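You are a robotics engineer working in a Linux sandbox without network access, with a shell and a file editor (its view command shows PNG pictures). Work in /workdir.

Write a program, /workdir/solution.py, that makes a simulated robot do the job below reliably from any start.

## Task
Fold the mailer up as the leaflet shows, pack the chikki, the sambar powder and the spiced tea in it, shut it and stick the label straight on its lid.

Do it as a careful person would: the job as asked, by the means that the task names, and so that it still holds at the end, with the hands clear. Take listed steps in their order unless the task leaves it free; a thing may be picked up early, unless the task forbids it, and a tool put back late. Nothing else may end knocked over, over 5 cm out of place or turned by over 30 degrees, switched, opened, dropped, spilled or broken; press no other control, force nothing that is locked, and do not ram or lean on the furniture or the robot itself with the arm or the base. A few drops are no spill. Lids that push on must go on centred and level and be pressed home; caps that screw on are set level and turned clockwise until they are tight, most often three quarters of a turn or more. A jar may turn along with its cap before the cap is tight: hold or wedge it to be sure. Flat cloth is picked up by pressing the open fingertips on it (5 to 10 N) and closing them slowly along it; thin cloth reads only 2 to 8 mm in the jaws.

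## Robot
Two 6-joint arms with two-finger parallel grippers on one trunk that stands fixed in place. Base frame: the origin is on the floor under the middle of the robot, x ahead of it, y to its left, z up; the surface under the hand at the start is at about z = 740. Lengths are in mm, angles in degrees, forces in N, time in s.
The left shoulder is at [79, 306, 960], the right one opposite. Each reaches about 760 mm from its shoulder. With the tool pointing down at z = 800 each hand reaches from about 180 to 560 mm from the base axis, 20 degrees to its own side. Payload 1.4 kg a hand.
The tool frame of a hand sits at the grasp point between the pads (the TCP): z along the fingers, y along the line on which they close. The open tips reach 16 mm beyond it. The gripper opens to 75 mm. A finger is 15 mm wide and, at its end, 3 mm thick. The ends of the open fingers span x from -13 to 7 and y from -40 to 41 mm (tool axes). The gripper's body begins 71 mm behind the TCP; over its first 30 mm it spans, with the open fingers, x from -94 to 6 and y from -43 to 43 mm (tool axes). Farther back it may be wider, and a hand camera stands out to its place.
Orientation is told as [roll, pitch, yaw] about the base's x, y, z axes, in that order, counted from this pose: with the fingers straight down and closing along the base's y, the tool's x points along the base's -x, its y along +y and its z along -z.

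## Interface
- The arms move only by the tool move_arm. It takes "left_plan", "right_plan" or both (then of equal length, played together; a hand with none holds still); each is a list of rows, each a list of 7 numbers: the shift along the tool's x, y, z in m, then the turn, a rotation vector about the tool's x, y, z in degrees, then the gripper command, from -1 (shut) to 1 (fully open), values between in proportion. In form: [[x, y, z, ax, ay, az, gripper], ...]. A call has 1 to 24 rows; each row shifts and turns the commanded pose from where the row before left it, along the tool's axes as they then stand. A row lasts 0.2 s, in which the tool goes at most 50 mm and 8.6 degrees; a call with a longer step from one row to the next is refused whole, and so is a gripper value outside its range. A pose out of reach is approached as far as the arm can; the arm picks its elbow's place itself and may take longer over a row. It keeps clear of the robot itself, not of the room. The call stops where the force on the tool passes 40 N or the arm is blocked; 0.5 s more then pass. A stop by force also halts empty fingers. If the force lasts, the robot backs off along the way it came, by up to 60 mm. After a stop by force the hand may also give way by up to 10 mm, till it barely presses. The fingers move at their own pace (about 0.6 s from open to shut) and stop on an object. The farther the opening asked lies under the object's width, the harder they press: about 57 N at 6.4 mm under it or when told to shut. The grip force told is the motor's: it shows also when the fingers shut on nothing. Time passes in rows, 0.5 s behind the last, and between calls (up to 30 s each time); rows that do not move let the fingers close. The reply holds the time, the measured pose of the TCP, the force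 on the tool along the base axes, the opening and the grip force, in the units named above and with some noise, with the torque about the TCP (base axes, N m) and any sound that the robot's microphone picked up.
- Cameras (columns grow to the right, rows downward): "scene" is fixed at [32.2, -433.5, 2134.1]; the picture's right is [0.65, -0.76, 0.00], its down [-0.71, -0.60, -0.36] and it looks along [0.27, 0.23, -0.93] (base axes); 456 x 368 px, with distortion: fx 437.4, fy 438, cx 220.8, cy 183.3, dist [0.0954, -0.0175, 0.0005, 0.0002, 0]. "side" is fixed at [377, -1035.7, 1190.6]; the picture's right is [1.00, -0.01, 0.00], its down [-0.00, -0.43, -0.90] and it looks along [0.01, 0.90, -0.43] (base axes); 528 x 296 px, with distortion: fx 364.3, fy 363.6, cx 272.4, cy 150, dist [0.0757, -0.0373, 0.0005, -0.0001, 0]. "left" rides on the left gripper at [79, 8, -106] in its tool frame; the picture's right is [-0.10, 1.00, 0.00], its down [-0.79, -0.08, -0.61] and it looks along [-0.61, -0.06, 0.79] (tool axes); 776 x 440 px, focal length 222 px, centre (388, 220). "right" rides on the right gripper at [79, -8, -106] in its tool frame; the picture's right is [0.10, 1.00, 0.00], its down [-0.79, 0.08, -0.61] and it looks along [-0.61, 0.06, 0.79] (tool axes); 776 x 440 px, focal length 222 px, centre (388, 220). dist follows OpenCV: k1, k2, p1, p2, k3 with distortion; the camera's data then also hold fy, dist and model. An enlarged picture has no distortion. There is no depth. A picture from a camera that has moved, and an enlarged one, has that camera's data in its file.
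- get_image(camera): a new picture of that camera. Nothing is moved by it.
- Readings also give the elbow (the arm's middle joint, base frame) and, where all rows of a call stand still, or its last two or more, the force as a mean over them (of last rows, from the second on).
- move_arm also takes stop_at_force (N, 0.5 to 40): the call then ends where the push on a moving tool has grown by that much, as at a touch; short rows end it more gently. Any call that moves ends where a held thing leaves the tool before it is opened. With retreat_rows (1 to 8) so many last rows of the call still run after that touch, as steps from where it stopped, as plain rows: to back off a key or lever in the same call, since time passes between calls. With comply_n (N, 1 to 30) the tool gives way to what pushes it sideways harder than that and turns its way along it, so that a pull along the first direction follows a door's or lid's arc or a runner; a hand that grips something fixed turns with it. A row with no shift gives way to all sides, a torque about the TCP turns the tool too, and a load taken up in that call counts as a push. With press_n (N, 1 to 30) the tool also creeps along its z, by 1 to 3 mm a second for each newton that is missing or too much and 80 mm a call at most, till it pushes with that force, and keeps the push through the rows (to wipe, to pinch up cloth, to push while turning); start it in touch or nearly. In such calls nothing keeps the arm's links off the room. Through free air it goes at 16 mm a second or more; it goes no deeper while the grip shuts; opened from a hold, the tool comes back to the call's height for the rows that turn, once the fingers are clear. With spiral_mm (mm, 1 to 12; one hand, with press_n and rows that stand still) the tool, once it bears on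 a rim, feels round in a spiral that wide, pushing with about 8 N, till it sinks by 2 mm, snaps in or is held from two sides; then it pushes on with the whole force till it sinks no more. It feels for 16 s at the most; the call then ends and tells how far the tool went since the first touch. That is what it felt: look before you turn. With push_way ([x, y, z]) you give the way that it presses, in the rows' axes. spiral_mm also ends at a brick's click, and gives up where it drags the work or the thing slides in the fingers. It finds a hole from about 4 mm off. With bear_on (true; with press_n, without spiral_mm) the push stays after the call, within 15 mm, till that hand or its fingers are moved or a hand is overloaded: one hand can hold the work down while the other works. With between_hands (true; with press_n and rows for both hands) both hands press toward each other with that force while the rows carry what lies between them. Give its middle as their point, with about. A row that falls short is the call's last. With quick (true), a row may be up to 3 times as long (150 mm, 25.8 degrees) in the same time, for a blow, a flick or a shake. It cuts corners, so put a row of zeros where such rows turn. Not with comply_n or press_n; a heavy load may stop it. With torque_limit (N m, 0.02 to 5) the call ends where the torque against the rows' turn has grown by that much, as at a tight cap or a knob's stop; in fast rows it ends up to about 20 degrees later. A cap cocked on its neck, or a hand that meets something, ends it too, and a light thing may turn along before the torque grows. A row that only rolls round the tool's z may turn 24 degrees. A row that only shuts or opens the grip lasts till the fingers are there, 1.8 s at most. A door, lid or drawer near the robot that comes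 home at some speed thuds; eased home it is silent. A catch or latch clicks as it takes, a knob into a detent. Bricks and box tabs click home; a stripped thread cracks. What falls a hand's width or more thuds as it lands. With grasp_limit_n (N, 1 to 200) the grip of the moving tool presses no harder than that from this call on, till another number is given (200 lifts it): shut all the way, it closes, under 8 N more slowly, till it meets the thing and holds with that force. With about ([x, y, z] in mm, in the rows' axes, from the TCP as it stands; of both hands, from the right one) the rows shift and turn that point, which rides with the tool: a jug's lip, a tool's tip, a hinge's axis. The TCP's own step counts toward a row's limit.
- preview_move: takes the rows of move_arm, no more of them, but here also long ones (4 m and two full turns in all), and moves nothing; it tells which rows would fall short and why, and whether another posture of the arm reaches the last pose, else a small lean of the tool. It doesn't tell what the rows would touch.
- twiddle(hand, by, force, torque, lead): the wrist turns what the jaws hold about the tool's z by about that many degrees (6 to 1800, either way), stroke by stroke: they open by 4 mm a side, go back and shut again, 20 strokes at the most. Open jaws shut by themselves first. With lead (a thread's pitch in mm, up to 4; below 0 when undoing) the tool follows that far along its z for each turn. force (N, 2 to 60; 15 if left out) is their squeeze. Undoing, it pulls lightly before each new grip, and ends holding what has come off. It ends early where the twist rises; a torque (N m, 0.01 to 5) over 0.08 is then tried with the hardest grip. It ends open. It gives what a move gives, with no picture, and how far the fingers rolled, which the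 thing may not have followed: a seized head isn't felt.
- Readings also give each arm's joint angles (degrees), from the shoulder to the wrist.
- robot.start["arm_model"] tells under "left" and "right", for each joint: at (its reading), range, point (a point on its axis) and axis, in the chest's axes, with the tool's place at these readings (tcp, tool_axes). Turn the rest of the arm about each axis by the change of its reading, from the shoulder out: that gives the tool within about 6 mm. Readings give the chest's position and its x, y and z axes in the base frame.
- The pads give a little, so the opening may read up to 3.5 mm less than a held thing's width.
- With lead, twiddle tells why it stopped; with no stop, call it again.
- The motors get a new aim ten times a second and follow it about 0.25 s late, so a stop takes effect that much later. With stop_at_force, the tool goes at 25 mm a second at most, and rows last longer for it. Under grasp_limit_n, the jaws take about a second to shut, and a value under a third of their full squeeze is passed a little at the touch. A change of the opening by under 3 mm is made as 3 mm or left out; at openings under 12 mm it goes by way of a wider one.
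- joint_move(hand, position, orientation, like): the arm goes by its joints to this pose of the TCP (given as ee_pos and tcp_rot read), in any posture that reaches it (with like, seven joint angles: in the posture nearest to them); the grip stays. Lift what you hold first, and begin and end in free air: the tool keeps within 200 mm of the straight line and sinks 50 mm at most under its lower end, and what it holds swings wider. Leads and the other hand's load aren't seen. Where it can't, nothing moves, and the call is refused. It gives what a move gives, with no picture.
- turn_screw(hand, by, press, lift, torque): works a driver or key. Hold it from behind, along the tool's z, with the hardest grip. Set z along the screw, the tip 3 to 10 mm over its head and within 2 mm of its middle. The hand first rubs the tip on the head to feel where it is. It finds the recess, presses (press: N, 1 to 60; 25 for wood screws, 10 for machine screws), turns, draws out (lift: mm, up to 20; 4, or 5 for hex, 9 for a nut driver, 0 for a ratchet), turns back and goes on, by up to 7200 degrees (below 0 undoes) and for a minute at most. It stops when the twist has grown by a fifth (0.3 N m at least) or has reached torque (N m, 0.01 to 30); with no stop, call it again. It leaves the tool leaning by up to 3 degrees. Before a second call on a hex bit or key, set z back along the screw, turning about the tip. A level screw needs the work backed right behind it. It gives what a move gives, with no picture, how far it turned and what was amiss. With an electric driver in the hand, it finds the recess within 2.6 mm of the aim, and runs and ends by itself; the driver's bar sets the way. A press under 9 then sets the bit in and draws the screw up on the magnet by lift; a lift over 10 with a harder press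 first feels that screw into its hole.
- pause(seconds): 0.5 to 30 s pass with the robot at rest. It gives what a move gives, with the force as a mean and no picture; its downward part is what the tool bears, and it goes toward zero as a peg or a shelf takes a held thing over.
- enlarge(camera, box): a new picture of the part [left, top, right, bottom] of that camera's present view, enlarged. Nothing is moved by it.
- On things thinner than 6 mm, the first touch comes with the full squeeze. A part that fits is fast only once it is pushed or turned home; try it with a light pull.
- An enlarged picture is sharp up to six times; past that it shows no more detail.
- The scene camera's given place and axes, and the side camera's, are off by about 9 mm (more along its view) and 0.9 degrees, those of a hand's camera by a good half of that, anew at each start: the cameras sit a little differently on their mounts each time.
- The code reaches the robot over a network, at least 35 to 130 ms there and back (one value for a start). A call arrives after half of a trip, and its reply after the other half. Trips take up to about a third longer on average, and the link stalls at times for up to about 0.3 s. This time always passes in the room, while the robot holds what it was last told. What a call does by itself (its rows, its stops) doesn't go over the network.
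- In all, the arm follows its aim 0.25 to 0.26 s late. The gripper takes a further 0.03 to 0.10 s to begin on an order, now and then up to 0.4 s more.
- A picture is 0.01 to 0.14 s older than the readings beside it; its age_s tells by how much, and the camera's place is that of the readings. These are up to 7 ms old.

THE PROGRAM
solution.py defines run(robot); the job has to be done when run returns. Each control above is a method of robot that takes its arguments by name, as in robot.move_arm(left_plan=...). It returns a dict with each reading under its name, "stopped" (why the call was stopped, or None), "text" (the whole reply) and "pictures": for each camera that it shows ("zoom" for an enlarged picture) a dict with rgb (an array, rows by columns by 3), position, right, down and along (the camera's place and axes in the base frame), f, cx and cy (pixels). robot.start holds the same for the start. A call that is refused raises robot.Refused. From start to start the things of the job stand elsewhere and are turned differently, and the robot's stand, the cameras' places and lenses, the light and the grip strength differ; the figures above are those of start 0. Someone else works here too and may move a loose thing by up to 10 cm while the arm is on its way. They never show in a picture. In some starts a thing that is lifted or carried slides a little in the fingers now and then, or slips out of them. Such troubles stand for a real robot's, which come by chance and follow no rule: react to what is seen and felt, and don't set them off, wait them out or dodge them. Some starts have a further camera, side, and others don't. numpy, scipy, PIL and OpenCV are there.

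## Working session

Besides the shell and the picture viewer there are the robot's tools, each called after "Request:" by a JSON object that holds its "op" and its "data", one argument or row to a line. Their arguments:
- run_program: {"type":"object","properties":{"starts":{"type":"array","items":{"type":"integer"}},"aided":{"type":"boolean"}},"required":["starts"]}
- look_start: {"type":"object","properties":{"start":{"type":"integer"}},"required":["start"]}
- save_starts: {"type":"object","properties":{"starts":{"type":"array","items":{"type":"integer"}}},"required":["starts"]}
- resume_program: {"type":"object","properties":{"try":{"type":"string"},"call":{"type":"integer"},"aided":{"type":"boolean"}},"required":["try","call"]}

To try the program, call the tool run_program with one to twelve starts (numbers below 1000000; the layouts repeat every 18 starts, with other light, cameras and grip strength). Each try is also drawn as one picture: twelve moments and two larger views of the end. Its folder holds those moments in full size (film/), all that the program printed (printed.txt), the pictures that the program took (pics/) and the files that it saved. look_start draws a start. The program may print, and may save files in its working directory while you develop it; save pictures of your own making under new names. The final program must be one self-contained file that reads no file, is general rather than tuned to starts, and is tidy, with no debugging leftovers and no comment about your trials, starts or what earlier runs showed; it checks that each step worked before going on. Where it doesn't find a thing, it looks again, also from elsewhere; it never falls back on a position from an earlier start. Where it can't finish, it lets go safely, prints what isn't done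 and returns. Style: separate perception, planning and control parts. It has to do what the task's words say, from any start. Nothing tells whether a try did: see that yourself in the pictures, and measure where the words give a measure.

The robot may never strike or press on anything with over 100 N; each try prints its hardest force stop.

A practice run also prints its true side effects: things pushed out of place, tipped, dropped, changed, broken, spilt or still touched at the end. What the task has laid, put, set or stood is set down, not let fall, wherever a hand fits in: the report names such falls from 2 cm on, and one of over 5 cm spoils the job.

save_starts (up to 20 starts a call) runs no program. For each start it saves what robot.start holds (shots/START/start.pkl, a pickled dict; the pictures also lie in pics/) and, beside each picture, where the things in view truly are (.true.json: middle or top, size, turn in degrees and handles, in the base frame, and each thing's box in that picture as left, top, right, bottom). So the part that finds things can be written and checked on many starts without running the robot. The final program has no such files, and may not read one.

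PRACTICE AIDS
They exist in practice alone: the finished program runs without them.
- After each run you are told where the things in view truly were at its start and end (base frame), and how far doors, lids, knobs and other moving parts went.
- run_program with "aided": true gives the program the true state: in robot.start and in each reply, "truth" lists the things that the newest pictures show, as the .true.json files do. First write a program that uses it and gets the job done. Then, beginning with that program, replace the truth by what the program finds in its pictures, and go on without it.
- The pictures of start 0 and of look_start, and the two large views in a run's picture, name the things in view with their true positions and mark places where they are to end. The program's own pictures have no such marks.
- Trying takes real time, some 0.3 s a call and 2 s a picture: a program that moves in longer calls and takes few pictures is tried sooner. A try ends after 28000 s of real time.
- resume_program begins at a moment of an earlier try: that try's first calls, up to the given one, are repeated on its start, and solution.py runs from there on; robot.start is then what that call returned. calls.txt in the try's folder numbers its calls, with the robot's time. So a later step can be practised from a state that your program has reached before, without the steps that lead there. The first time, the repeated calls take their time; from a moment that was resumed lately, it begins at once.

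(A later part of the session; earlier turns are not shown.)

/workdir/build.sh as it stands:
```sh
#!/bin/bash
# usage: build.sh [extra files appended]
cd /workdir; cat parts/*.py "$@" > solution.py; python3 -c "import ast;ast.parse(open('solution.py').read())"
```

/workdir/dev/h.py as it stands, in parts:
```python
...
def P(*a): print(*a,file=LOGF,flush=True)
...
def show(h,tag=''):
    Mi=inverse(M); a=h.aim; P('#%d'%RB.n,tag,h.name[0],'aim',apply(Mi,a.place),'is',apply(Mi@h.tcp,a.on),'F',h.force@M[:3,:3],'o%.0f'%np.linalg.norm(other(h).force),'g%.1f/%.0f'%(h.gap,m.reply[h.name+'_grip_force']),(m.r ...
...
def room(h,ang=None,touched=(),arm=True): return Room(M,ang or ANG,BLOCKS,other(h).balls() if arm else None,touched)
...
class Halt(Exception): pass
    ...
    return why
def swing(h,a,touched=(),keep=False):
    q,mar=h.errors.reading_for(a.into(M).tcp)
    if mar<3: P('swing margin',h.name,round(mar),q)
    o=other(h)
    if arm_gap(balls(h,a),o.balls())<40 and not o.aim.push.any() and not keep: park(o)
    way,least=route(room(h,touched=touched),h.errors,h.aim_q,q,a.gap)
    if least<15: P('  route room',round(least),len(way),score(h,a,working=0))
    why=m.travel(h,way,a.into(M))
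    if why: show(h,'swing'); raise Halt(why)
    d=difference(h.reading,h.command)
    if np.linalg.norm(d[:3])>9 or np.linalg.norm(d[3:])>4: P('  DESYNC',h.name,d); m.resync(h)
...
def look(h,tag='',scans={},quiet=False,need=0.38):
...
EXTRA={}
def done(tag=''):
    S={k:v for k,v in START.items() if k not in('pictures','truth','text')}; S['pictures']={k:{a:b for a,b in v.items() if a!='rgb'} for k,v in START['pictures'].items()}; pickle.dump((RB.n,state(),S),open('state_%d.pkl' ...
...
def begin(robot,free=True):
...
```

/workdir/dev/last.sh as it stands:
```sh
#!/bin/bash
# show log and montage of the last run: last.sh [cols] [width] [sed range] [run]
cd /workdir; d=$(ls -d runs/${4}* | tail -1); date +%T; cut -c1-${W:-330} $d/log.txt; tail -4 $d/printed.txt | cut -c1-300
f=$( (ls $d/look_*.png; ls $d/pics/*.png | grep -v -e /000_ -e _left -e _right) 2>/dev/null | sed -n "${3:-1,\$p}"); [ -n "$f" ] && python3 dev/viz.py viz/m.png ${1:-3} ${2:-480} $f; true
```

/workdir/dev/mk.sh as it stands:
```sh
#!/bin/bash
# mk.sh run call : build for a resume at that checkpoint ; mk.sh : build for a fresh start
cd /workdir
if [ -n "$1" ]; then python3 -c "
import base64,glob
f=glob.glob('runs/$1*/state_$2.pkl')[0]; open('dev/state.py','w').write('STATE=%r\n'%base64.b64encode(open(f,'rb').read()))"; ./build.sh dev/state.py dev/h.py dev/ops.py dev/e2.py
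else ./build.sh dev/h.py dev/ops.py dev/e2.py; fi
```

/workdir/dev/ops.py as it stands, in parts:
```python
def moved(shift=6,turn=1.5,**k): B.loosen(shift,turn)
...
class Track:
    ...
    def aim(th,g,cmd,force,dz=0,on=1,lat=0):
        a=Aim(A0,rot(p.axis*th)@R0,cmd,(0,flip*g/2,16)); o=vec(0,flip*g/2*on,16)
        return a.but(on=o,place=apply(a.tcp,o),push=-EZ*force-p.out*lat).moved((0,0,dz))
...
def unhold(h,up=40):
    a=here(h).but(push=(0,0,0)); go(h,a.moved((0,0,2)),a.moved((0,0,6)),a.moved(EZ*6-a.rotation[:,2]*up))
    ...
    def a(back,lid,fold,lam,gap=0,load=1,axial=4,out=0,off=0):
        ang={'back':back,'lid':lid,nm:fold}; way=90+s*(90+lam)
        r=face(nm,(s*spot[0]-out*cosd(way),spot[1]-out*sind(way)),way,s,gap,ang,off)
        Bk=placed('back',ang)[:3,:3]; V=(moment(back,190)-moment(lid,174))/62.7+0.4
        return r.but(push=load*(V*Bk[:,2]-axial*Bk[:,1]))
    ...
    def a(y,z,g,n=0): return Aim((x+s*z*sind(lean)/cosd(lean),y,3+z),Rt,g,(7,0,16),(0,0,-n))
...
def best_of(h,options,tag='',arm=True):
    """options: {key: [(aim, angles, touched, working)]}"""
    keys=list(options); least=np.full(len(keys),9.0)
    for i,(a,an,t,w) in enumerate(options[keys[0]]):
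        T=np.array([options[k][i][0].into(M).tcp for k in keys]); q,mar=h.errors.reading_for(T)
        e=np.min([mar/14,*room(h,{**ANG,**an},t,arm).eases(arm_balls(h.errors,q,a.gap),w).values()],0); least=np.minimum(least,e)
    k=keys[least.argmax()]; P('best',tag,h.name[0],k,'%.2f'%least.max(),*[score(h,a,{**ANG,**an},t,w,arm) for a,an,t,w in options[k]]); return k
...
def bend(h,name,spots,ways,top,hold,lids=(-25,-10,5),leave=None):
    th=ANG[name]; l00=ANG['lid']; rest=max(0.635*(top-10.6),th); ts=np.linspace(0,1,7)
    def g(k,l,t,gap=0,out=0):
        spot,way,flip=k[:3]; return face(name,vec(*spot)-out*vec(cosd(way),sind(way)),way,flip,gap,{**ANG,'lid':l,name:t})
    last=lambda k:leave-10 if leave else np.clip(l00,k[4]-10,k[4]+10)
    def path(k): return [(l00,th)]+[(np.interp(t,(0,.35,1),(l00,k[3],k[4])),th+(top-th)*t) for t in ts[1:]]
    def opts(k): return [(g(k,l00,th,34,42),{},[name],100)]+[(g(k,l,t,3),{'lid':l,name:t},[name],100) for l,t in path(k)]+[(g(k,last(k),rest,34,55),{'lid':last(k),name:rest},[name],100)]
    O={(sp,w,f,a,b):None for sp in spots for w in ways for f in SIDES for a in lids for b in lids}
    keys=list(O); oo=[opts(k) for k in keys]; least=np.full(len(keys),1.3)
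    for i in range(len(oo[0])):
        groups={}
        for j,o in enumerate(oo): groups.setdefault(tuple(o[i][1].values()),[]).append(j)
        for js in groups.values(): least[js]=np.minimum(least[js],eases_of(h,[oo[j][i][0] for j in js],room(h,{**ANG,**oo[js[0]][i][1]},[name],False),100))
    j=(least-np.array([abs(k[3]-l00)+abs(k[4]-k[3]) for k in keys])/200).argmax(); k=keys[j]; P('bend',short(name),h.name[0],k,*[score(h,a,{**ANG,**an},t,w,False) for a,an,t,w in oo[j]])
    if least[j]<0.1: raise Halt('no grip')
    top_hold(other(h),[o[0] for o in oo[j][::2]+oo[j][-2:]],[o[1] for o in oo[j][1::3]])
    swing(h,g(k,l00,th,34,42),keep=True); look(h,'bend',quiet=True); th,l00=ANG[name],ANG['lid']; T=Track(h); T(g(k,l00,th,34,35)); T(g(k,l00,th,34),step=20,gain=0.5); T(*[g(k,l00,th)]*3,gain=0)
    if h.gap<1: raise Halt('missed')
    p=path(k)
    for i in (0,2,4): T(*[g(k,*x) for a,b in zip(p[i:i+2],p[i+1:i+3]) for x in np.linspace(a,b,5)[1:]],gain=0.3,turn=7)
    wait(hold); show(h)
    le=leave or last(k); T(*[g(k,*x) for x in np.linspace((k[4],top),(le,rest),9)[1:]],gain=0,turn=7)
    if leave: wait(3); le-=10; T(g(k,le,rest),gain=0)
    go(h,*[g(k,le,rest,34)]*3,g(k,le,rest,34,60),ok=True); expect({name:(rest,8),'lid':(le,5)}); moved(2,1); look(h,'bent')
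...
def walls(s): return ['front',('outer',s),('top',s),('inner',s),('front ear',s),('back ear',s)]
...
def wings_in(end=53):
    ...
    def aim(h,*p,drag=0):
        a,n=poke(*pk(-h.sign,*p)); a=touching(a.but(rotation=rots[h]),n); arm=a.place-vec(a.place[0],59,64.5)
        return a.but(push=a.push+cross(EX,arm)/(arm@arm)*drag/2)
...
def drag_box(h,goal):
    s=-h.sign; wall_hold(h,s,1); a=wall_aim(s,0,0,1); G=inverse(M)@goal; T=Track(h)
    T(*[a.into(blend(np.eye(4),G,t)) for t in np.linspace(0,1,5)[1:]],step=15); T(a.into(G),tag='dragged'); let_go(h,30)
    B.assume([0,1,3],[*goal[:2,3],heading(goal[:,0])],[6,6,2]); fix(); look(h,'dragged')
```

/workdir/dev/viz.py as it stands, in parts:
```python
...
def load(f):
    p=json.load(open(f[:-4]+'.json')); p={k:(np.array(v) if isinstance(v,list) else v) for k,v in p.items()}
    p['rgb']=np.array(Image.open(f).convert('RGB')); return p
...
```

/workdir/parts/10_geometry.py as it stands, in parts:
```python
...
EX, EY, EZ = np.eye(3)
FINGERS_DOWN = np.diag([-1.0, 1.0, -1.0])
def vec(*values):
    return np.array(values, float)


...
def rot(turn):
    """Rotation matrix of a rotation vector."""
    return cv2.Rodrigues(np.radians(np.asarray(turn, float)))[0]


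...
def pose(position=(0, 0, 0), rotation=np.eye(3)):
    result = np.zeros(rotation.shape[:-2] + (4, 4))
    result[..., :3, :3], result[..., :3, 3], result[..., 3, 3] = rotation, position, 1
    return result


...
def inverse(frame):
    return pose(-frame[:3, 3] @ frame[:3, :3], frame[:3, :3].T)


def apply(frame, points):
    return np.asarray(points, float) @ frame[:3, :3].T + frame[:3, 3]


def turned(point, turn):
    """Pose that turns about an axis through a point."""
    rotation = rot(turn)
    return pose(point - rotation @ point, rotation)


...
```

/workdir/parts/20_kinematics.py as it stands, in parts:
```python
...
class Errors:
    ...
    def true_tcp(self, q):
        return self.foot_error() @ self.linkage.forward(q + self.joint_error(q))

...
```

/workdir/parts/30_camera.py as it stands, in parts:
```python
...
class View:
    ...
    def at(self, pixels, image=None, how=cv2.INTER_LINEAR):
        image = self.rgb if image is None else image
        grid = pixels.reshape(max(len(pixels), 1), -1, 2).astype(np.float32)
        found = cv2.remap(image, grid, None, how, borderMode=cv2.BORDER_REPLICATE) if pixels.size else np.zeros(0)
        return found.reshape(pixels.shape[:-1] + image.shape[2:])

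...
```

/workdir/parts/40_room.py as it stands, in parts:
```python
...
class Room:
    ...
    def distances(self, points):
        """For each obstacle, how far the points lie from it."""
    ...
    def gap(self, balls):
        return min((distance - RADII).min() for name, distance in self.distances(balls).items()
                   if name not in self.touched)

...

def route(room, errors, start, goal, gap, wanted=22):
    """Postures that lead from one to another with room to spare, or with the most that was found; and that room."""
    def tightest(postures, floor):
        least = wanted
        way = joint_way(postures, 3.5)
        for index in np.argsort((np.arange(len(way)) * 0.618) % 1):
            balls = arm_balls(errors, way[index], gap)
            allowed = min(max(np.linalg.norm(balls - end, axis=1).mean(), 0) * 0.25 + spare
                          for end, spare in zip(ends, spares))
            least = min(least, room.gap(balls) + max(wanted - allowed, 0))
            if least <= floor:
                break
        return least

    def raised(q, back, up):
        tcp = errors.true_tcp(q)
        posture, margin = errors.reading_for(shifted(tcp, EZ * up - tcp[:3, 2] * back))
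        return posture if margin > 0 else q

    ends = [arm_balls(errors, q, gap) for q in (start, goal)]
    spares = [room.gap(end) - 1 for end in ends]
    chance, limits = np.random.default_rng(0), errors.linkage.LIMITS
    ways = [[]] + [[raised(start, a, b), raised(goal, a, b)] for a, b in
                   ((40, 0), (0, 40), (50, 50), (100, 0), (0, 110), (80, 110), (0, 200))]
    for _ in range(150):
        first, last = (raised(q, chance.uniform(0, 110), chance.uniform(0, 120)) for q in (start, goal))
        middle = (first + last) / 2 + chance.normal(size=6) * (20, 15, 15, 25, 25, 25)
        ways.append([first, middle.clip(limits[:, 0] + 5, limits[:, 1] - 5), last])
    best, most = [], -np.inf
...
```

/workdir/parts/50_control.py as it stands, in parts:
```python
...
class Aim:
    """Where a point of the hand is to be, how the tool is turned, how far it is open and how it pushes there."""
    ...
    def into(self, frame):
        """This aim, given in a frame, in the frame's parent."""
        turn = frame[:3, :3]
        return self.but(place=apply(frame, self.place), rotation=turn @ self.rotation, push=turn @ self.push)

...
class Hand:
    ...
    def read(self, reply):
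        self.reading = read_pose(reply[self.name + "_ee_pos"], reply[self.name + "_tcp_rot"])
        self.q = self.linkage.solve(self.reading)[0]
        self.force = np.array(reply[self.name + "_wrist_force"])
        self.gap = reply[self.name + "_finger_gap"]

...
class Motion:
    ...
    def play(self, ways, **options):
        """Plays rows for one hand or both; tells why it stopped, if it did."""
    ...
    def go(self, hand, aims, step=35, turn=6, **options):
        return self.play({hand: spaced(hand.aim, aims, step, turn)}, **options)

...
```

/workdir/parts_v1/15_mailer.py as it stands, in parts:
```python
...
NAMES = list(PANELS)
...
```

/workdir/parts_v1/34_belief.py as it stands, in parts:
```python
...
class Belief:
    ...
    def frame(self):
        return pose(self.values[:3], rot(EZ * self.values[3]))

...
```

```bash
cd /workdir && python3 - <<'E'
import json,glob,numpy as np
f=sorted(glob.glob('shots/10/pics/*scene*.true.json'))[0]
d=json.load(open(f)); print({k:(v if not isinstance(v,list) else len(v)) for k,v in d.items()})
K=[k for k,v in d.items() if isinstance(v,list) and v and isinstance(v[0],dict)][0]
for t in d[K]:
    if not t['name'].startswith('mailer '): print(t)
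for s in range(18):
    T={}
    for f in glob.glob('shots/%d/pics/*.true.json'%s):
        for t in json.load(open(f))[K]: T[t['name']]=t
    o=[]
    for n in ('chikki','sambar powder','spiced tea','label'):
        t=T.get(n)
        if t:
            c=t.get('centre') or t.get('top'); sg=1 if c[1]>0 else -1; d=np.array(c[:2])-(60,300*sg)
            o.append('%s(%d,%d,%d r%d)'%(n[:2],c[0],c[1],t['yaw'],np.linalg.norm(d)))
    print(s,*o)
E
cat start0/pics/000_scene.json | head -c 1500; ls start0 start0/pics
```

```text
{'time_s': 0.0, 'things': 16}
{'name': 'mailer', 'centre': [391.0, -20.0, 741.0], 'size': [196.0, 118.0, 3.0], 'yaw': -73.0, 'tilt': 0, 'foot_top_z': [740.0, 743.0], 'box': [186, 180, 226, 238]}
{'name': 'chikki', 'centre': [373.0, -516.0, 749.0], 'size': [90.0, 42.0, 18.0], 'yaw': -139.0, 'tilt': 0, 'foot_top_z': [740.0, 758.0], 'box': [257, 89, 274, 98]}
{'name': 'sambar powder', 'centre': [370.0, 331.0, 751.0], 'size': [85.0, 48.0, 22.0], 'yaw': 179.0, 'tilt': 0, 'foot_top_z': [740.0, 762.0], 'box': [152, 299, 184, 327]}
{'name': 'spiced tea', 'centre': [294.0, -304.0, 751.0], 'size': [70.0, 48.0, 22.0], 'yaw': -154.0, 'tilt': 0, 'foot_top_z': [740.0, 762.0], 'box': [251, 140, 272, 155]}
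{'name': 'label', 'centre': [545.0, -311.0, 815.0], 'size': [60.0, 90.0, 0.0], 'yaw': -74.0, 'tilt': 0, 'foot_top_z': [814.0, 816.0], 'box': [185, 105, 212, 123]}
{'name': 'label feeder', 'centre': [581.0, -300.0, 777.0], 'size': [120.0, 118.0, 75.0], 'yaw': -74.0, 'tilt': 0, 'foot_top_z': [740.0, 815.0], 'box': [169, 97, 206, 139]}
0 ch(466,-539,-163 r471) sa(387,283,-107 r327) sp(400,-350,-130 r343) la(577,-318,-78 r517)
1 ch(374,-493,-108 r368) sa(593,218,149 r539) sp(491,-373,-46 r437) la(601,-313,-73 r541)
2 ch(422,-293,-40 r362) sa(458,418,-103 r415) sp(253,-197,-26 r218) la(540,-245,-72 r483)
3 ch(419,-432,-17 r382) sa(328,332,81 r269) sp(372,-272,-99 r313) la(561,-347,-82 r503)
4 ch(410,-355,-132 r354) sa(544,401,-81 r494) sp(351,-229,-136 r299) la(558,-235,-80 r502)
5 ch(305,-264,180 r247) sa(371,499,-101 r369) sp(342,-162,143 r313) la(550,-161,-65 r509)
6 ch(264,-294,94 r204) sa(282,369,-91 r232) sp(569,-153,-112 r529) la(417,-302,-82 r357)
7 ch(601,-348,-152 r543) sa(580,301,-51 r520) sp(480,-154,-28 r444) la(569,-173,-84 r524)
8 ch(401,-484,68 r387) sa(386,279,-55 r326) sp(585,-240,-62 r528) la(551,-395,-90 r500)
9 ch(529,-251,-88 r471) sa(586,450,4 r546) sp(407,-238,9 r352) la(595,-59,-125 r586)
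10 ch(373,-516,-139 r380) sa(370,331,179 r311) sp(294,-304,-154 r234) la(545,-311,-74 r485)
11 ch(455,-329,-60 r396) sa(303,474,44 r298) sp(362,-221,-166 r312) la(531,-184,-98 r485)
12 ch(450,-237,-107 r395) sa(554,445,28 r514) sp(365,-136,0 r346) la(530,-211,-99 r478)
13 ch(467,-385,-79 r415) sa(532,389,172 r480) sp(414,-177,25 r374) la(672,-214,-94 r618)
14 ch(308,-394,10 r265) sa(368,337,66 r310) sp(561,-397,-14 r510) la(422,-241,-110 r366)
15 ch(377,-312,164 r317) sa(583,437,-77 r540) sp(447,-220,79 r395) la(679,-191,-108 r628)
16 ch(584,-456,71 r546) sa(335,400,62 r292) sp(352,-316,-145 r292) la(495,-246,-94 r438)
17 ch(309,-382,-14 r262) sa(442,472,53 r418) sp(512,-350,-102 r454) la(502,-132,-121 r472)
{"position": [32.2, -433.5, 2134.1], "right": [0.6465, -0.763, 0.0], "down": [-0.7127, -0.6039, -0.357], "along": [0.2724, 0.2308, -0.9341], "f": 437.4, "cx": 220.8, "cy": 183.3, "fy": 438.0, "dist": [0.0954, -0.0175, 0.0005, 0.0002, 0], "model": "radial", "age_s": 0.07}start0:
pics

start0/pics:
000_left.json
000_left.png
000_right.json
000_right.png
000_scene.json
000_scene.png
000_side.json
000_side.png
```

```bash
cd /workdir && cat >> dev/ops.py <<'E'
def pack(h,name,x,lean):
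    t=TRUE[name]; size=np.array(t['size']); C=inverse(M)@pose((*t['centre'][:2],M[2,3]),rot(EZ*t['yaw'])); i=[j for j,b in enumerate(BLOCKS) if np.linalg.norm(b.frame[:2,3]-t['centre'][:2])<5][0]; BLOCKS.pop(i); wide=size[1]
    def grip(k,gap,up=0): return Aim((0,0,size[2]-11+up),rot(EY*k[0])@rot(EZ*k[1])@FINGERS_DOWN,gap)
    def slot(k): return turned(vec(x+np.sign(lean)*wide/2,0,4),EY*lean)@pose((x,4,4),rot(EZ*k[2]))
    O={k:[(grip(k,72,u).into(C),{},['table'],30) for u in (0,40)]+[(grip(k,wide+5).into(slot(k)).moved((0,0,u)),{},['table','base']+walls(1)+walls(-1),75) for u in (0,85)] for k in itertools.product((0,-10,10,-20,20,-30,30),(0,180),(90,-90))}
    k=best_of(h,O,name,False); Mi=M.copy(); at=lambda a:a.into(inverse(M)@Mi@C)
    swing(h,at(grip(k,72,50))); T=Track(h); T(at(grip(k,72,25))); T(at(grip(k,72)),step=15,gain=0.5); f0=h.force.copy()
    T(*[at(grip(k,0))]*6,gain=0,grasp_limit_n=15,tag='gripped'); m.play({h:[h.aim.moved((0,0,z)) for z in (10,30,60,100)]+[h.aim.moved((0,0,100))]*3}); show(h,'lifted')
    put=lambda gap,up=0:grip(k,gap).into(slot(k)).moved((0,0,up))
    swing(h,put(0,100)); look(h,'carry'); T=Track(h); T(put(0,70)); T(put(0,28),step=20); T(put(0,0),step=8,gain=0,tag='down',ok=True)
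    g=h.gap+6; T(*[put(g)]*4,gain=0,tag='open',ok=True); a=put(g); T(a.moved(-a.rotation[:,2]*15),gain=0,step=8); go(h,put(g-10,0).moved(-a.rotation[:,2]*60),put(g-10,0).moved(-a.rotation[:,2]*100),grasp_limit_n=200); moved(2,1); look(h,'packed'); P(TRUE[name])
E
cat > dev/e2.py <<'E'
def main(robot):
    begin(robot); EXTRA['mute']=[k for k in NAMES if k not in('lid','flap','back',('wing',1),('wing',-1))]
    pack(L,'sambar powder',-54,10); done(); pack(R,'chikki',57,-10); done(); pack(R,'spiced tea',3,0); done()
E
dev/mk.sh 057 323
```

```text
(no output)
```

Request:
{"op": "resume_program", "data": {
  "try": "057_start10",
  "call": 323,
  "aided": true
}}

```text
start 10: the program ran to its end; ended at 618 s after 44 calls; force stops 0; side effects: spiced tea was let fall 3 cm into its place; picture: runs/063_start10/film.png
truly, at the start (base frame, mm): mailer middle [391.0, -20.0, 741.0], turned -73.0 degrees; chikki middle [373.0, -516.0, 749.0], turned -139.0 degrees; mailer inside top [395.0, -19.0, 743.0], turned -73.0 degrees; sambar powder middle [370.0, 331.0, 751.0], turned 179.0 degrees; spiced tea middle [294.0, -304.0, 751.0], turned -154.0 degrees; label middle [545.0, -311.0, 815.0], turned -74.0 degrees; mailer right front ear middle [341.0, -162.0, 741.0], turned to -0.0 degrees (shut 90.0, open 0.0); mailer right wall top middle [439.0, -178.0, 741.0], turned to 0.0 degrees (shut 90.0, open 0.0); mailer right inner wall middle [449.0, -210.0, 741.0], turned to 0.0 degrees (shut 90.0, open 0.0); mailer right outer wall middle [429.0, -144.0, 741.0], turned to -0.0 degrees (shut 90.0, open 0.0); mailer left inner wall middle [333.0, 170.0, 741.0], turned to 0.0 degrees (shut 90.0, open 0.0); mailer front wall middle [304.0, -46.0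, 741.0], turned to 0.0 degrees (shut 90.0, open 0.0); mailer left wall top middle [343.0, 138.0, 741.0], turned to 0.0 degrees (shut 90.0, open 0.0); mailer right back ear middle [511.0, -110.0, 741.0], turned to 0.0 degrees (shut 90.0, open 0.0); label feeder middle [581.0, -300.0, 777.0], turned -74.0 degrees; mailer left outer wall middle [353.0, 104.0, 741.0], turned to -0.0 degrees (shut 90.0, open 0.0)
truly, at the end (base frame, mm): mailer middle [350.0, -16.0, 741.0], turned -94.0 degrees; chikki middle [346.0, -72.0, 752.0], turned 176.0 degrees; mailer inside top [354.0, -17.0, 743.0], turned -94.0 degrees; sambar powder middle [361.0, 42.0, 754.0], turned 177.0 degrees; spiced tea middle [295.0, -304.0, 751.0], turned -156.0 degrees; label middle [545.0, -311.0, 815.0], turned -74.0 degrees; mailer front wall middle [291.0, -12.0, 773.0], turned to 89.3 degrees (shut 90.0, open 0.0); mailer right wall top middle [343.0, -111.0, 805.0], turned to 79.4 degrees (shut 90.0, open 0.0); mailer left wall top middle [358.0, 79.0, 805.0], turned to 80.7 degrees (shut 90.0, open 0.0); mailer lid middle [435.0, -23.0, 856.0], turned to -26.0 degrees (shut 90.0, open 0.0); mailer right inner wall middle [343.0, -107.0, 775.0], turned to 99.8 degrees (shut 90.0, open 0.0); mailer back wall middle [409.0, -21.0, 773.0], turned to 89.6 degrees (shut 90.0, open 0.0); mailer left inner wall middle [357.0, 75.0, 775.0], turned to 98.6 degrees (shut 90.0, open 0.0); mailer right outer wall middle [343.0, -115.0, 773.0], turned to 89.6 degrees (shut 90.0, open 0.0); mailer left outer wall middle [358.0, 82.0, 773.0], turned to 89.6 degrees (shut 90.0, open 0.0); mailer left lid wing middle [438.0, 87.0, 860.0], turned to 16.7 degrees (shut 90.0, open 0.0)
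truly, parts that move: mailer right front ear turns from 90 (shut) to 0 (open) degrees: -0 at the start, -0 to 89.5 on the way, 89.5 at the end; mailer right wall top turns from 90 (shut) to 0 (open) degrees: 0 at the start, 0 to 79.4 on the way, 79.4 at the end; mailer right inner wall turns from 90 (shut) to 0 (open) degrees: 0 at the start, 0 to 99.8 on the way, 99.8 at the end; mailer right outer wall turns from 90 (shut) to 0 (open) degrees: -0 at the start, -0 to 89.6 on the way, 89.6 at the end; mailer left inner wall turns from 90 (shut) to 0 (open) degrees: 0 at the start, 0 to 98.6 on the way, 98.6 at the end; mailer front wall turns from 90 (shut) to 0 (open) degrees: 0 at the start, 0 to 89.3 on the way, 89.3 at the end; mailer left wall top turns from 90 (shut) to 0 (open) degrees: 0 at the start, 0 to 80.7 on the way, 80.7 at the end; mailer right back ear turns from 90 (shut) to 0 (open) degrees: 0 at the start, 0 to 0 on the way, 0 at the end
```

```bash
cd /workdir && W=240 dev/last.sh 3 480
```

```text
12:54:33
best sambar powder l (30, 180, -90) 1.18 2.08reach 2.26reach 1.18front 1.26front
#327 gripped l err [-0.1 -0.7 -1.7] rot [-0.4 -0.1  0.2] off [-0.6  2.3  1.7] F [ 0.3 -1.3  0.3] g47.6 T[350, 3, 741] y-90.0 t0 lid=-26 back=90 flap=-20
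#328 lifted l aim [-331.5   26.3  112.7] is [-332.3   26.   110.6] F [-0.1  0.  -0.8] o1 g47.6/17  T[350, 3, 741] y-90.0 t0 lid=-26 back=90 flap=-20
#331 look carry l q0.51/264/6 d [-18.6  -8.3   0.7] E[350.4  -9.6 738.3 -91.3] back=92 lid=-31 flap=-19 w-=13 T[351, -17, 741] y-94.0 t0 lid=-26 back=90 w-=17
#334 down l err [-0.1 -1.7  0.6] rot [-0.5  0.3  0.2] off [0.8 1.8 5.1] F [-3.1 -1.9  1.6] g47.6 T[351, -17, 741] y-94.0 t0 lid=-26 back=90 w-=17
#335 open l err [-1.  -1.1  0.7] rot [-0.6  0.3  0.3] off [0.8 1.8 5.1] F [-0.8 -0.6  0.3] g53.5 T[350, -16, 741] y-94.0 t0 lid=-26 back=90 w-=17
#338 look packed l q0.72/239/0 d [0.1 0.7 0.5] E[349.5 -10.  738.2 -91.7] back=92 lid=-31 flap=-19 w-=13 T[350, -16, 741] y-94.0 t0 lid=-26 back=90 w-=17
{'name': 'sambar powder', 'centre': [361.0, 42.0, 754.0], 'size': [85.0, 48.0, 22.0], 'yaw': 177.0, 'tilt': 0, 'foot_top_z': [743.0, 765.0]}
== #338  E[349.5 -10.  738.2 -91.7] back=92 lid=-31 flap=-19 w-=13
best chikki r (30, 180, -90) 0.91 2.44reach 2.44reach 0.91front 1.37front
#342 gripped r err [1.5 3.5 0.6] rot [-0.3  0.4 -0.3] off [1.5 3.4 1.2] F [-2.9 -2.9  1.1] g41.6 T[350, -16, 741] y-94.0 t0 lid=-26 back=90 w-=17
#343 lifted r aim [506.6  42.  108.2] is [505.1  41.3 108. ] F [ 0.1  0.1 -0.2] o1 g41.6/17  T[350, -16, 741] y-94.0 t0 lid=-26 back=90 w-=17
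#346 look carry r q0.71/262/0 d [-8.3  0.4  0.7] E[350.6 -17.2 738.2 -94.4] back=91 lid=-29 flap=-19 w-=14 T[350, -16, 741] y-94.0 t0 lid=-26 back=90 flap=-20
#349 down r err [-0.9 -0.8  4.5] rot [-0.4 -0.5  0.2] off [-4.2  1.2  2.1] F [0.6 0.2 4.7] g41.3 T[350, -16, 741] y-94.0 t0 lid=-26 back=90
#350 open r err [-0.2 -0.1  5. ] rot [-0.4 -0.5  0.1] off [-4.2  1.2  2.1] F [ 0.5 -0.2 -0.4] g47.2 T[350, -16, 741] y-94.0 t0 lid=-26 back=90
#353 look packed r q0.76/235/0 d [ 0.6  0.5 -0.1] E[350.  -16.7 738.2 -94.4] back=91 lid=-29 flap=-19 w-=15 T[350, -16, 741] y-94.0 t0 lid=-26 back=90
{'name': 'chikki', 'centre': [346.0, -72.0, 752.0], 'size': [90.0, 42.0, 18.0], 'yaw': 176.0, 'tilt': 0, 'foot_top_z': [743.0, 761.0]}
== #353  E[350.  -16.7 738.2 -94.4] back=91 lid=-29 flap=-19 w-=15
best spiced tea r (20, 180, -90) 0.20 0.20robot 0.35robot 0.71lid 1.31front
#357 gripped r err [0.6 0.7 1.9] rot [-0.6 -0.1  0.1] off [0.4 0.9 2.5] F [ 0.9 -0.9 -1.1] g47.2 T[350, -16, 741] y-94.0 t0 lid=-26 w-=17
#358 lifted r aim [295.  -36.6 126.7] is [295.  -36.6 126.7] F [0.3 1.2 0.5] o1 g18.5/0 stopped in row 6 (right hand): the held thing left the tool; the commanded pose is now the T[350, -16, 741] y-94.0 t0 lid=-26 w-=17
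#360 look carry r q0.73/283/0 d [-0.3 -0.7 -0. ] E[350.1 -16.9 738.2 -94.5] back=91 lid=-29 flap=-19 w-=15 T[350, -16, 741] y-94.0 t0 lid=-26 back=90 w-=17
#363 down r err [ 1.1 -1.9 -0.6] rot [-0.3 -0.3 -0.1] off [0.3 0.1 2.4] F [ 0.7 -1.1  1.8] g0.0 T[350, -16, 741] y-94.0 t0 lid=-26 back=90
#364 open r err [ 1.  -2.7 -1.3] rot [-0.3 -0.2  0. ] off [0.3 0.1 2.4] F [-1.3  0.6 -0.1] g5.9 T[350, -16, 741] y-94.0 t0 lid=-26 back=90
#367 look packed r q0.76/265/0 d [-0.2 -0.6  0.1] E[350.6 -17.4 738.2 -94.6] back=91 lid=-29 flap=-19 w-=15 T[350, -16, 741] y-94.0 t0 lid=-26 back=90 w-=17
{'name': 'spiced tea', 'centre': [295.0, -304.0, 751.0], 'size': [70.0, 48.0, 22.0], 'yaw': -156.0, 'tilt': 0, 'foot_top_z': [740.0, 762.0]}
== #367  E[350.6 -17.4 738.2 -94.6] back=91 lid=-29 flap=-19 w-=15
```

View /workdir/viz/m.png

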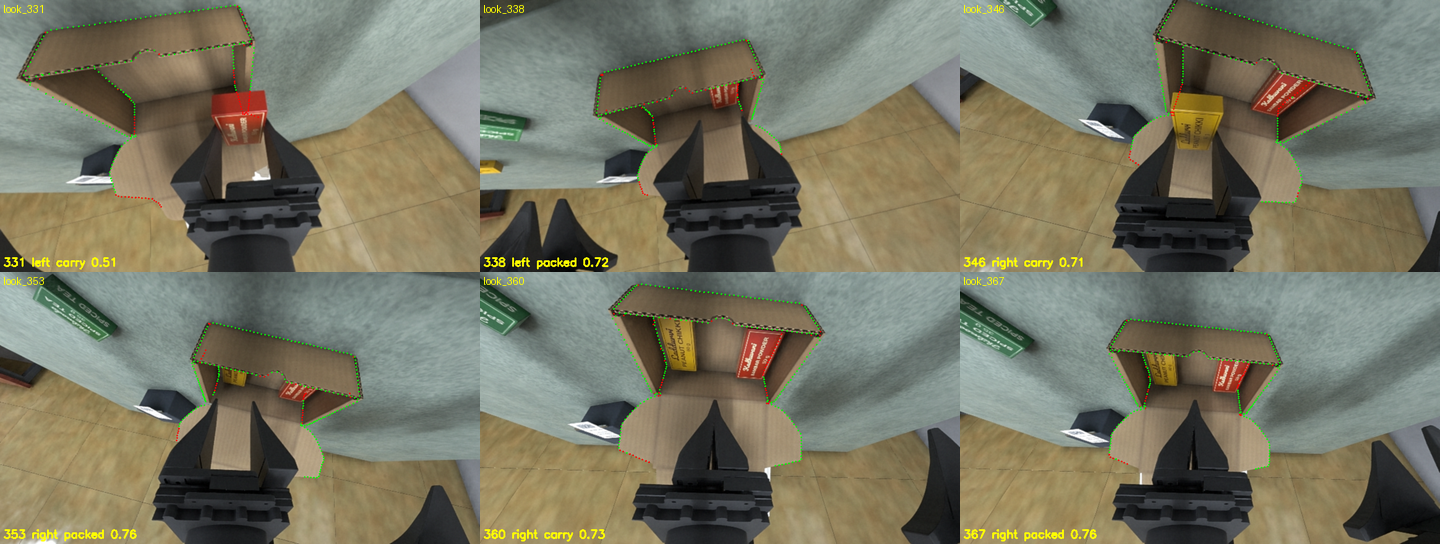

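```bash
cd /workdir && sed -n '355,362p' runs/063_start10/calls.txt | cut -c1-250; cat runs/063_start10/printed.txt | tail; ls runs/063_start10
```

```text
355 602.2 s move_arm
356 603.2 s move_arm
357 605.4 s move_arm
358 608.3 s move_arm
359 610.9 s move_arm
360 611.0 s get_image
361 611.9 s move_arm
362 612.9 s move_arm
calls.txt
data.pkl
film
film.png
log.txt
look_331.png
look_338.png
look_346.png
look_353.png
look_360.png
look_367.png
pics
printed.txt
solution.py
state_338.pkl
state_353.pkl
state_367.pkl
```

```bash
cd /workdir && python3 - <<'E'
import re
s=open('parts/40_room.py').read()
s=s.replace('def route(room, errors, start, goal, gap, wanted=22):','def route(room, errors, start, goal, gap, load=None, wanted=22):')
s=s.replace('''            least = min(least, room.gap(balls) + max(wanted - allowed, 0))
''','''            least = min(least, room_at(way[index], balls) + max(wanted - allowed, 0))
''')
s=s.replace('''    def raised(q, back, up):''','''    def room_at(q, balls):
        if load is None:
            return room.gap(balls)
        return min(room.gap(balls), *(far.min() - 5 for far in room.distances(apply(errors.true_tcp(q), load)).values()))

    def raised(q, back, up):''')
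s=s.replace("spares = [room.gap(end) - 1 for end in ends]","spares = [room_at(q, end) - 1 for q, end in zip((start, goal), ends)]")
open('parts/40_room.py','w').write(s)
s=open('dev/h.py').read()
s=s.replace("def swing(h,a,touched=(),keep=False):","def swing(h,a,touched=(),keep=False,load=None):").replace("h.aim_q,q,a.gap)\n","h.aim_q,q,a.gap,load)\n")
open('dev/h.py','w').write(s)
s=open('dev/ops.py').read()
s=s.replace("size[2]-11+up","7+up").replace("grasp_limit_n=15,tag='gripped'","grasp_limit_n=28,tag='gripped'")
s=s.replace("swing(h,put(0,100)); look(h,'carry')","swing(h,put(0,100),load=apply(inverse(grip(k,0).tcp),[size*(a,b,0) for a in np.linspace(-.5,.5,7) for b in (-.5,0,.5)])); look(h,'carry')")
s=s.replace("T(put(0,0),step=8,gain=0,tag='down'","T(put(0,0 if lean else 3),step=8,gain=0,tag='down'").replace("T(*[put(g)]*4","T(*[put(g,0 if lean else 3)]*4").replace("a=put(g); T(a.moved","a=put(g,3); T(a.moved")
s=s.replace("    if h.gap<1: raise Halt('missed')\n    p=path(k)","    if h.gap<1: raise Halt('missed')\n    p=path(k)")
open('dev/ops.py','w').write(s)
E
cat > dev/e2.py <<'E'
def main(robot):
    begin(robot); EXTRA['mute']=[k for k in NAMES if k not in('lid','flap','back',('wing',1),('wing',-1))]
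    BLOCKS[:]=[b for b in BLOCKS if np.linalg.norm(b.frame[:2,3]-M[:2,3])>100]
    pack(R,'spiced tea',3,0); done(); drag_box(R,pose((345,20,M[2,3]),rot(EZ*-90))); done()
    bend(R,('wing',1),[(122,197),(120,180)],range(-170,-89,10),108,3,(-15,-5,5),leave=22); done()
    bend(R,'flap',[(x,272) for x in (0,30,55)],range(-140,-89,10),112,5,(-36,-28,-20,-5),leave=30); done(); unhold(L)
    bend(L,('wing',-1),[(-122,197),(-120,180)],range(-90,-9,10),108,3,(-5,5,15),leave=30); done()
E
dev/mk.sh 063 353
```

```text
(no output)
```

Request:
{"op": "resume_program", "data": {
  "try": "063_start10",
  "call": 353,
  "aided": true
}}

```text
start 10: the program ran to its end; ended at 666 s after 41 calls; force stops 0; side effects: parcel left roll is still touched; picture: runs/064_start10/film.png
truly, at the start (base frame, mm): mailer middle [391.0, -20.0, 741.0], turned -73.0 degrees; chikki middle [373.0, -516.0, 749.0], turned -139.0 degrees; mailer inside top [395.0, -19.0, 743.0], turned -73.0 degrees; sambar powder middle [370.0, 331.0, 751.0], turned 179.0 degrees; spiced tea middle [294.0, -304.0, 751.0], turned -154.0 degrees; label middle [545.0, -311.0, 815.0], turned -74.0 degrees; mailer right front ear middle [341.0, -162.0, 741.0], turned to -0.0 degrees (shut 90.0, open 0.0); mailer right wall top middle [439.0, -178.0, 741.0], turned to 0.0 degrees (shut 90.0, open 0.0); mailer right inner wall middle [449.0, -210.0, 741.0], turned to 0.0 degrees (shut 90.0, open 0.0); mailer right outer wall middle [429.0, -144.0, 741.0], turned to -0.0 degrees (shut 90.0, open 0.0); mailer left inner wall middle [333.0, 170.0, 741.0], turned to 0.0 degrees (shut 90.0, open 0.0); mailer front wall middle [304.0, -46.0, 741.0], turned to 0.0 degrees (shut 90.0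, open 0.0); mailer left wall top middle [343.0, 138.0, 741.0], turned to 0.0 degrees (shut 90.0, open 0.0); mailer right back ear middle [511.0, -110.0, 741.0], turned to 0.0 degrees (shut 90.0, open 0.0); label feeder middle [581.0, -300.0, 777.0], turned -74.0 degrees; mailer left outer wall middle [353.0, 104.0, 741.0], turned to -0.0 degrees (shut 90.0, open 0.0)
truly, at the end (base frame, mm): mailer middle [348.0, 22.0, 741.0], turned -91.0 degrees; chikki middle [351.0, -35.0, 752.0], turned -179.0 degrees; mailer inside top [352.0, 22.0, 743.0], turned -91.0 degrees; sambar powder middle [357.0, 81.0, 754.0], turned -178.0 degrees; spiced tea middle [351.0, 19.0, 754.0], turned 179.0 degrees; label middle [545.0, -311.0, 815.0], turned -74.0 degrees; mailer left wall top middle [349.0, 117.0, 805.0], turned to 80.8 degrees (shut 90.0, open 0.0); mailer left inner wall middle [349.0, 113.0, 775.0], turned to 98.4 degrees (shut 90.0, open 0.0); mailer left outer wall middle [349.0, 120.0, 773.0], turned to 89.9 degrees (shut 90.0, open 0.0); mailer right lid wing middle [383.0, -77.0, 862.0], turned to 60.1 degrees (shut 90.0, open 0.0); mailer left lid wing middle [399.0, 131.0, 862.0], turned to 17.3 degrees (shut 90.0, open 0.0); mailer right wall top middle [347.0, -73.0, 805.0], turned to 79.6 degrees (shut 90.0, open 0.0); mailer front wall middle [288.0, 23.0, 773.0], turned to 89.5 degrees (shut 90.0, open 0.0); mailer right outer wall middle [346.0, -77.0, 773.0], turned to 89.6 degrees (shut 90.0, open 0.0); mailer right inner wall middle [347.0, -70.0, 775.0], turned to 99.6 degrees (shut 90.0, open 0.0); mailer lid middle [405.0, 21.0, 862.0], turned to 3.7 degrees (shut 90.0, open 0.0)
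truly, parts that move: mailer right front ear turns from 90 (shut) to 0 (open) degrees: -0 at the start, -0 to 89.5 on the way, 89.5 at the end; mailer right wall top turns from 90 (shut) to 0 (open) degrees: 0 at the start, 0 to 79.8 on the way, 79.6 at the end; mailer right inner wall turns from 90 (shut) to 0 (open) degrees: 0 at the start, 0 to 100.6 on the way, 99.6 at the end; mailer right outer wall turns from 90 (shut) to 0 (open) degrees: -0 at the start, -0 to 90.4 on the way, 89.6 at the end; mailer left inner wall turns from 90 (shut) to 0 (open) degrees: 0 at the start, 0 to 98.6 on the way, 98.4 at the end; mailer front wall turns from 90 (shut) to 0 (open) degrees: 0 at the start, 0 to 89.5 on the way, 89.5 at the end; mailer left wall top turns from 90 (shut) to 0 (open) degrees: 0 at the start, 0 to 80.8 on the way, 80.8 at the end; mailer right back ear turns from 90 (shut) to 0 (open) degrees: 0 at the start, 0 to 0 on the way, 0 at the end
```

```bash
cd /workdir && W=240 dev/last.sh 3 480
```

```text
12:59:54
best spiced tea r (20, 180, -90) 0.20 0.20robot 0.28robot 0.61lid 1.31front
#357 gripped r err [ 0.3 -1.7  1.1] rot [-0.7 -0.3 -0. ] off [0.1 1.7 2.5] F [ 0.2 -0.8 -0.4] g46.5 T[346, -15, 741] y-95.0 t0 lid=-26 w-=17
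#358 lifted r aim [290.9 -32.  109.5] is [292.3 -31.8 105.5] F [-0.7 -0.3 -0.8] o1 g46.5/27  T[346, -15, 741] y-95.0 t0 lid=-26 w-=17
#360 look carry r q0.72/286/0 d [-0.5  1.6 -0.1] E[349.4 -16.4 738.1 -95. ] back=91 lid=-28 flap=-19 w-=15 T[346, -15, 741] y-95.0 t0 lid=-26 back=90
#363 down r err [-0.7 -2.1 -0.1] rot [-0.4 -0.4  0.2] off [-2.1  1.4  3.8] F [-1.5  2.4 -0.7] g46.5 T[346, -15, 741] y-95.0 t0 lid=-26 back=90
#364 open r err [-0.2 -2.2 -0.8] rot [-0.4 -0.4  0.2] off [-2.1  1.4  3.8] F [-0.5  0.8  0.3] g52.5 T[346, -15, 741] y-95.0 t0 lid=-26 back=90
#367 look packed r q0.76/265/0 d [ 1.5  1.4 -0.1] E[348.  -15.2 738.1 -95. ] back=91 lid=-28 flap=-19 w-=16 T[346, -15, 741] y-95.0 t0 lid=-26 back=90 w-=17
{'name': 'spiced tea', 'centre': [350.0, -19.0, 754.0], 'size': [70.0, 48.0, 22.0], 'yaw': 175.0, 'tilt': 0, 'foot_top_z': [743.0, 765.0]}
== #367  E[348.  -15.2 738.1 -95. ] back=91 lid=-28 flap=-19 w-=16
#371 wall held r err [ 0.6 -0.3 -0.9] rot [-0.6 -0.6  0.3] off [-2.5  4.3 -1.4] F [ 1.6 -2.8  0.7] g8.8 T[348, -13, 742] y-95.0 t0 lid=-26 back=90 w-=17
#373 dragged r err [-0.1 -0.1 -1.1] rot [-0.4 -0.7 -0.3] off [-4.   1.4  1.8] F [ 4.1 -2.5  1.9] g8.8 T[347, 21, 742] y-91.0 t0 lid=-26 back=90 w-=17
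#375 look dragged r q0.71/237/0 d [ 0.1 -2.8  0.1] E[347.8  20.1 738.  -90.5] back=91 lid=-28 flap=-20 w-=16 T[347, 22, 741] y-91.0 t0 lid=-26 back=90 w-=17
== #375  E[347.8  20.1 738.  -90.5] back=91 lid=-28 flap=-20 w-=16
bend w+ r ((120, 180), -140, 1, -15, -15) 0.20reach 1.09reach 1.89flap 2.01flap 2.09flap 2.06flap 1.43front 1.27front 0.17robot
steady l 1.46 (-94.8, -40) t24>-155 c-133
#377 look steady l q0.70/191/0 d [-1.7 -0.7  0.7] E[348.7  19.6 737.9 -90.8] back=91 lid=-28 flap=-21 w-=15 T[347, 22, 741] y-91.0 t0 w-=17
#379 steady l err [-1.6  0.7 -1.2] rot [-0.4  0.1  0.1] off [-0.3  1.2 -1. ] F [ 0.6  0.7 16.6] g0.0 T[347, 22, 741] y-91.0 t0 w-=17
#389  r aim [ 76.5  45.6 130.2] is [ 76.6  44.  128.3] F [ 2.5 -1.4 -1. ] o17 g2.1/59  T[348, 22, 742] y-91.0 t0 lid=-16 w+=107 w-=17
#394 look bent r q0.68/204/0 d [-1.8  1.8  1.5] E[348.7  18.5 737.8 -91. ] back=89 lid=6 flap=-21 w+=57 w-=16 T[348, 22, 741] y-91.0 t0 lid=4 w+=60 w-=17
== #394  E[348.7  18.5 737.8 -91. ] back=89 lid=6 flap=-21 w+=57 w-=16
bend flap r ((0, 272), -130, 1, -28, -28) 0.51reach 1.30reach 1.32reach 1.34reach 1.57flap 1.50front 1.57flap 0.44reach -0.50reach
HALT no grip
```

```bash
cd /workdir && cat > dev/e2.py <<'E'
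def main(robot):
    begin(robot)
    BLOCKS[:]=[b for b in BLOCKS if np.linalg.norm(b.frame[:2,3]-M[:2,3])>100]
    bend(R,'flap',[(x,272) for x in (0,30,55)],range(-140,-89,10),115,5,(-36,-28,-20,-5)); done(); unhold(L)
    bend(L,('wing',-1),[(-122,197),(-120,180)],range(-90,-9,10),115,3,(-15,-5,5,15),leave=22); done()
    wings_in(); done()
E
dev/mk.sh 064 394
```

```text
(no output)
```

Request:
{"op": "resume_program", "data": {
  "try": "064_start10",
  "call": 394,
  "aided": true
}}

```text
start 10: the program ran to its end; ended at 698 s after 14 calls; force stops 0; side effects: parcel flap is still touched; picture: runs/065_start10/film.png
truly, at the start (base frame, mm): mailer middle [391.0, -20.0, 741.0], turned -73.0 degrees; chikki middle [373.0, -516.0, 749.0], turned -139.0 degrees; mailer inside top [395.0, -19.0, 743.0], turned -73.0 degrees; sambar powder middle [370.0, 331.0, 751.0], turned 179.0 degrees; spiced tea middle [294.0, -304.0, 751.0], turned -154.0 degrees; label middle [545.0, -311.0, 815.0], turned -74.0 degrees; mailer right front ear middle [341.0, -162.0, 741.0], turned to -0.0 degrees (shut 90.0, open 0.0); mailer right wall top middle [439.0, -178.0, 741.0], turned to 0.0 degrees (shut 90.0, open 0.0); mailer right inner wall middle [449.0, -210.0, 741.0], turned to 0.0 degrees (shut 90.0, open 0.0); mailer right outer wall middle [429.0, -144.0, 741.0], turned to -0.0 degrees (shut 90.0, open 0.0); mailer left inner wall middle [333.0, 170.0, 741.0], turned to 0.0 degrees (shut 90.0, open 0.0); mailer front wall middle [304.0, -46.0, 741.0], turned to 0.0 degrees (shut 90.0, open 0.0); mailer left wall top middle [343.0, 138.0, 741.0], turned to 0.0 degrees (shut 90.0, open 0.0); mailer right back ear middle [511.0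, -110.0, 741.0], turned to 0.0 degrees (shut 90.0, open 0.0); label feeder middle [581.0, -300.0, 777.0], turned -74.0 degrees; mailer left outer wall middle [353.0, 104.0, 741.0], turned to -0.0 degrees (shut 90.0, open 0.0)
truly, at the end (base frame, mm): mailer middle [349.0, 22.0, 741.0], turned -90.0 degrees; chikki middle [352.0, -33.0, 752.0], turned -179.0 degrees; mailer inside top [353.0, 22.0, 743.0], turned -90.0 degrees; sambar powder middle [358.0, 81.0, 754.0], turned -177.0 degrees; spiced tea middle [352.0, 20.0, 754.0], turned 180.0 degrees; label middle [545.0, -311.0, 815.0], turned -74.0 degrees; mailer tuck flap middle [412.0, 22.0, 939.0], turned to 50.2 degrees (shut 90.0, open 0.0); mailer left wall top middle [349.0, 117.0, 805.0], turned to 80.9 degrees (shut 90.0, open 0.0); mailer left front ear middle [316.0, 117.0, 772.0], turned to 89.5 degrees (shut 90.0, open 0.0); mailer left inner wall middle [349.0, 113.0, 775.0], turned to 98.3 degrees (shut 90.0, open 0.0); mailer left outer wall middle [349.0, 120.0, 773.0], turned to 89.6 degrees (shut 90.0, open 0.0); mailer left lid wing middle [413.0, 131.0, 863.0], turned to 17.2 degrees (shut 90.0, open 0.0); mailer right lid wing middle [400.0, -77.0, 865.0], turned to 60.0 degrees (shut 90.0, open 0.0); mailer lid middle [419.0, 22.0, 861.0], turned to -9.6 degrees (shut 90.0, open 0.0); mailer front wall middle [290.0, 22.0, 773.0], turned to 89.5 degrees (shut 90.0, open 0.0); mailer right wall top middle [349.0, -73.0, 805.0], turned to 79.7 degrees (shut 90.0, open 0.0)
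truly, parts that move: mailer right front ear turns from 90 (shut) to 0 (open) degrees: -0 at the start, -0 to 90 on the way, 89.5 at the end; mailer right wall top turns from 90 (shut) to 0 (open) degrees: 0 at the start, 0 to 79.7 on the way, 79.7 at the end; mailer right inner wall turns from 90 (shut) to 0 (open) degrees: 0 at the start, 0 to 100.7 on the way, 99.6 at the end; mailer right outer wall turns from 90 (shut) to 0 (open) degrees: -0 at the start, -0 to 90.4 on the way, 89.6 at the end; mailer left inner wall turns from 90 (shut) to 0 (open) degrees: 0 at the start, 0 to 98.6 on the way, 98.3 at the end; mailer front wall turns from 90 (shut) to 0 (open) degrees: 0 at the start, 0 to 89.5 on the way, 89.5 at the end; mailer left wall top turns from 90 (shut) to 0 (open) degrees: 0 at the start, 0 to 80.9 on the way, 80.9 at the end; mailer right back ear turns from 90 (shut) to 0 (open) degrees: 0 at the start, 0 to 0 on the way, 0 at the end
```

```bash
cd /workdir && W=240 dev/last.sh 3 480
```

```text
13:05:00
bend flap r ((0, 272), -140, 1, -36, -36) 1.65reach 1.60flap 1.60flap 1.19reach 1.60flap 1.60flap 1.34w+ 0.78reach 2.03flap
#397 look bend r q0.58/138/0 d [ 0.3 -2.1 -0.3] E[349.   18.8 737.9 -90.8] back=88 lid=4 flap=-21 w+=59 w-=17 T[348, 22, 741] y-90.0 t0 w+=60 w-=17 flap=-20 lid=4 back=89
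#404  r aim [ -1.2 100.6 160.7] is [  1.7 102.4 164.2] F [ 3.6 -1.   2.4] o16 g2.1/60  T[349, 22, 742] y-90.0 t0 w+=60 w-=17 flap=116 lid=-35 back=86
#407 look bent r q0.80/222/0 d [-0.1 -2.2  0.2] E[349.9  18.7 738.  -90.4] back=89 lid=-9 flap=51 w+=60 w-=16 T[349, 22, 741] y-90.0 t0 w+=60 w-=17 flap=50 lid=-10 back=89
== #407  E[349.9  18.7 738.  -90.4] back=89 lid=-9 flap=51 w+=60 w-=16
bend w- l ((-122, 197), -30, -1, -5, -5) 2.45reach 2.57reach 2.23flap 1.74flap 1.10flap 0.55flap 0.02flap -0.33flap 0.12robot
HALT no grip
```

```bash
cd /workdir && cat > dev/e2.py <<'E'
def main(robot):
    begin(robot)
    BLOCKS[:]=[b for b in BLOCKS if np.linalg.norm(b.frame[:2,3]-M[:2,3])>100]
    bend(L,('wing',-1),[(-122,197),(-120,180)],range(-90,-9,10),118,3,(-25,-15,-5,5)); done(); unhold(R)
    bend(R,('wing',1),[(122,197),(120,180)],range(-170,-89,10),118,3,(-25,-15,-5,5),leave=22); done()
    bend(R,'flap',[(x,272) for x in (0,30,55)],range(-140,-89,10),115,3,(-36,-28,-20,-5)); done()
    wings_in(); done()
E
dev/mk.sh 064 375
```

```text
(no output)
```

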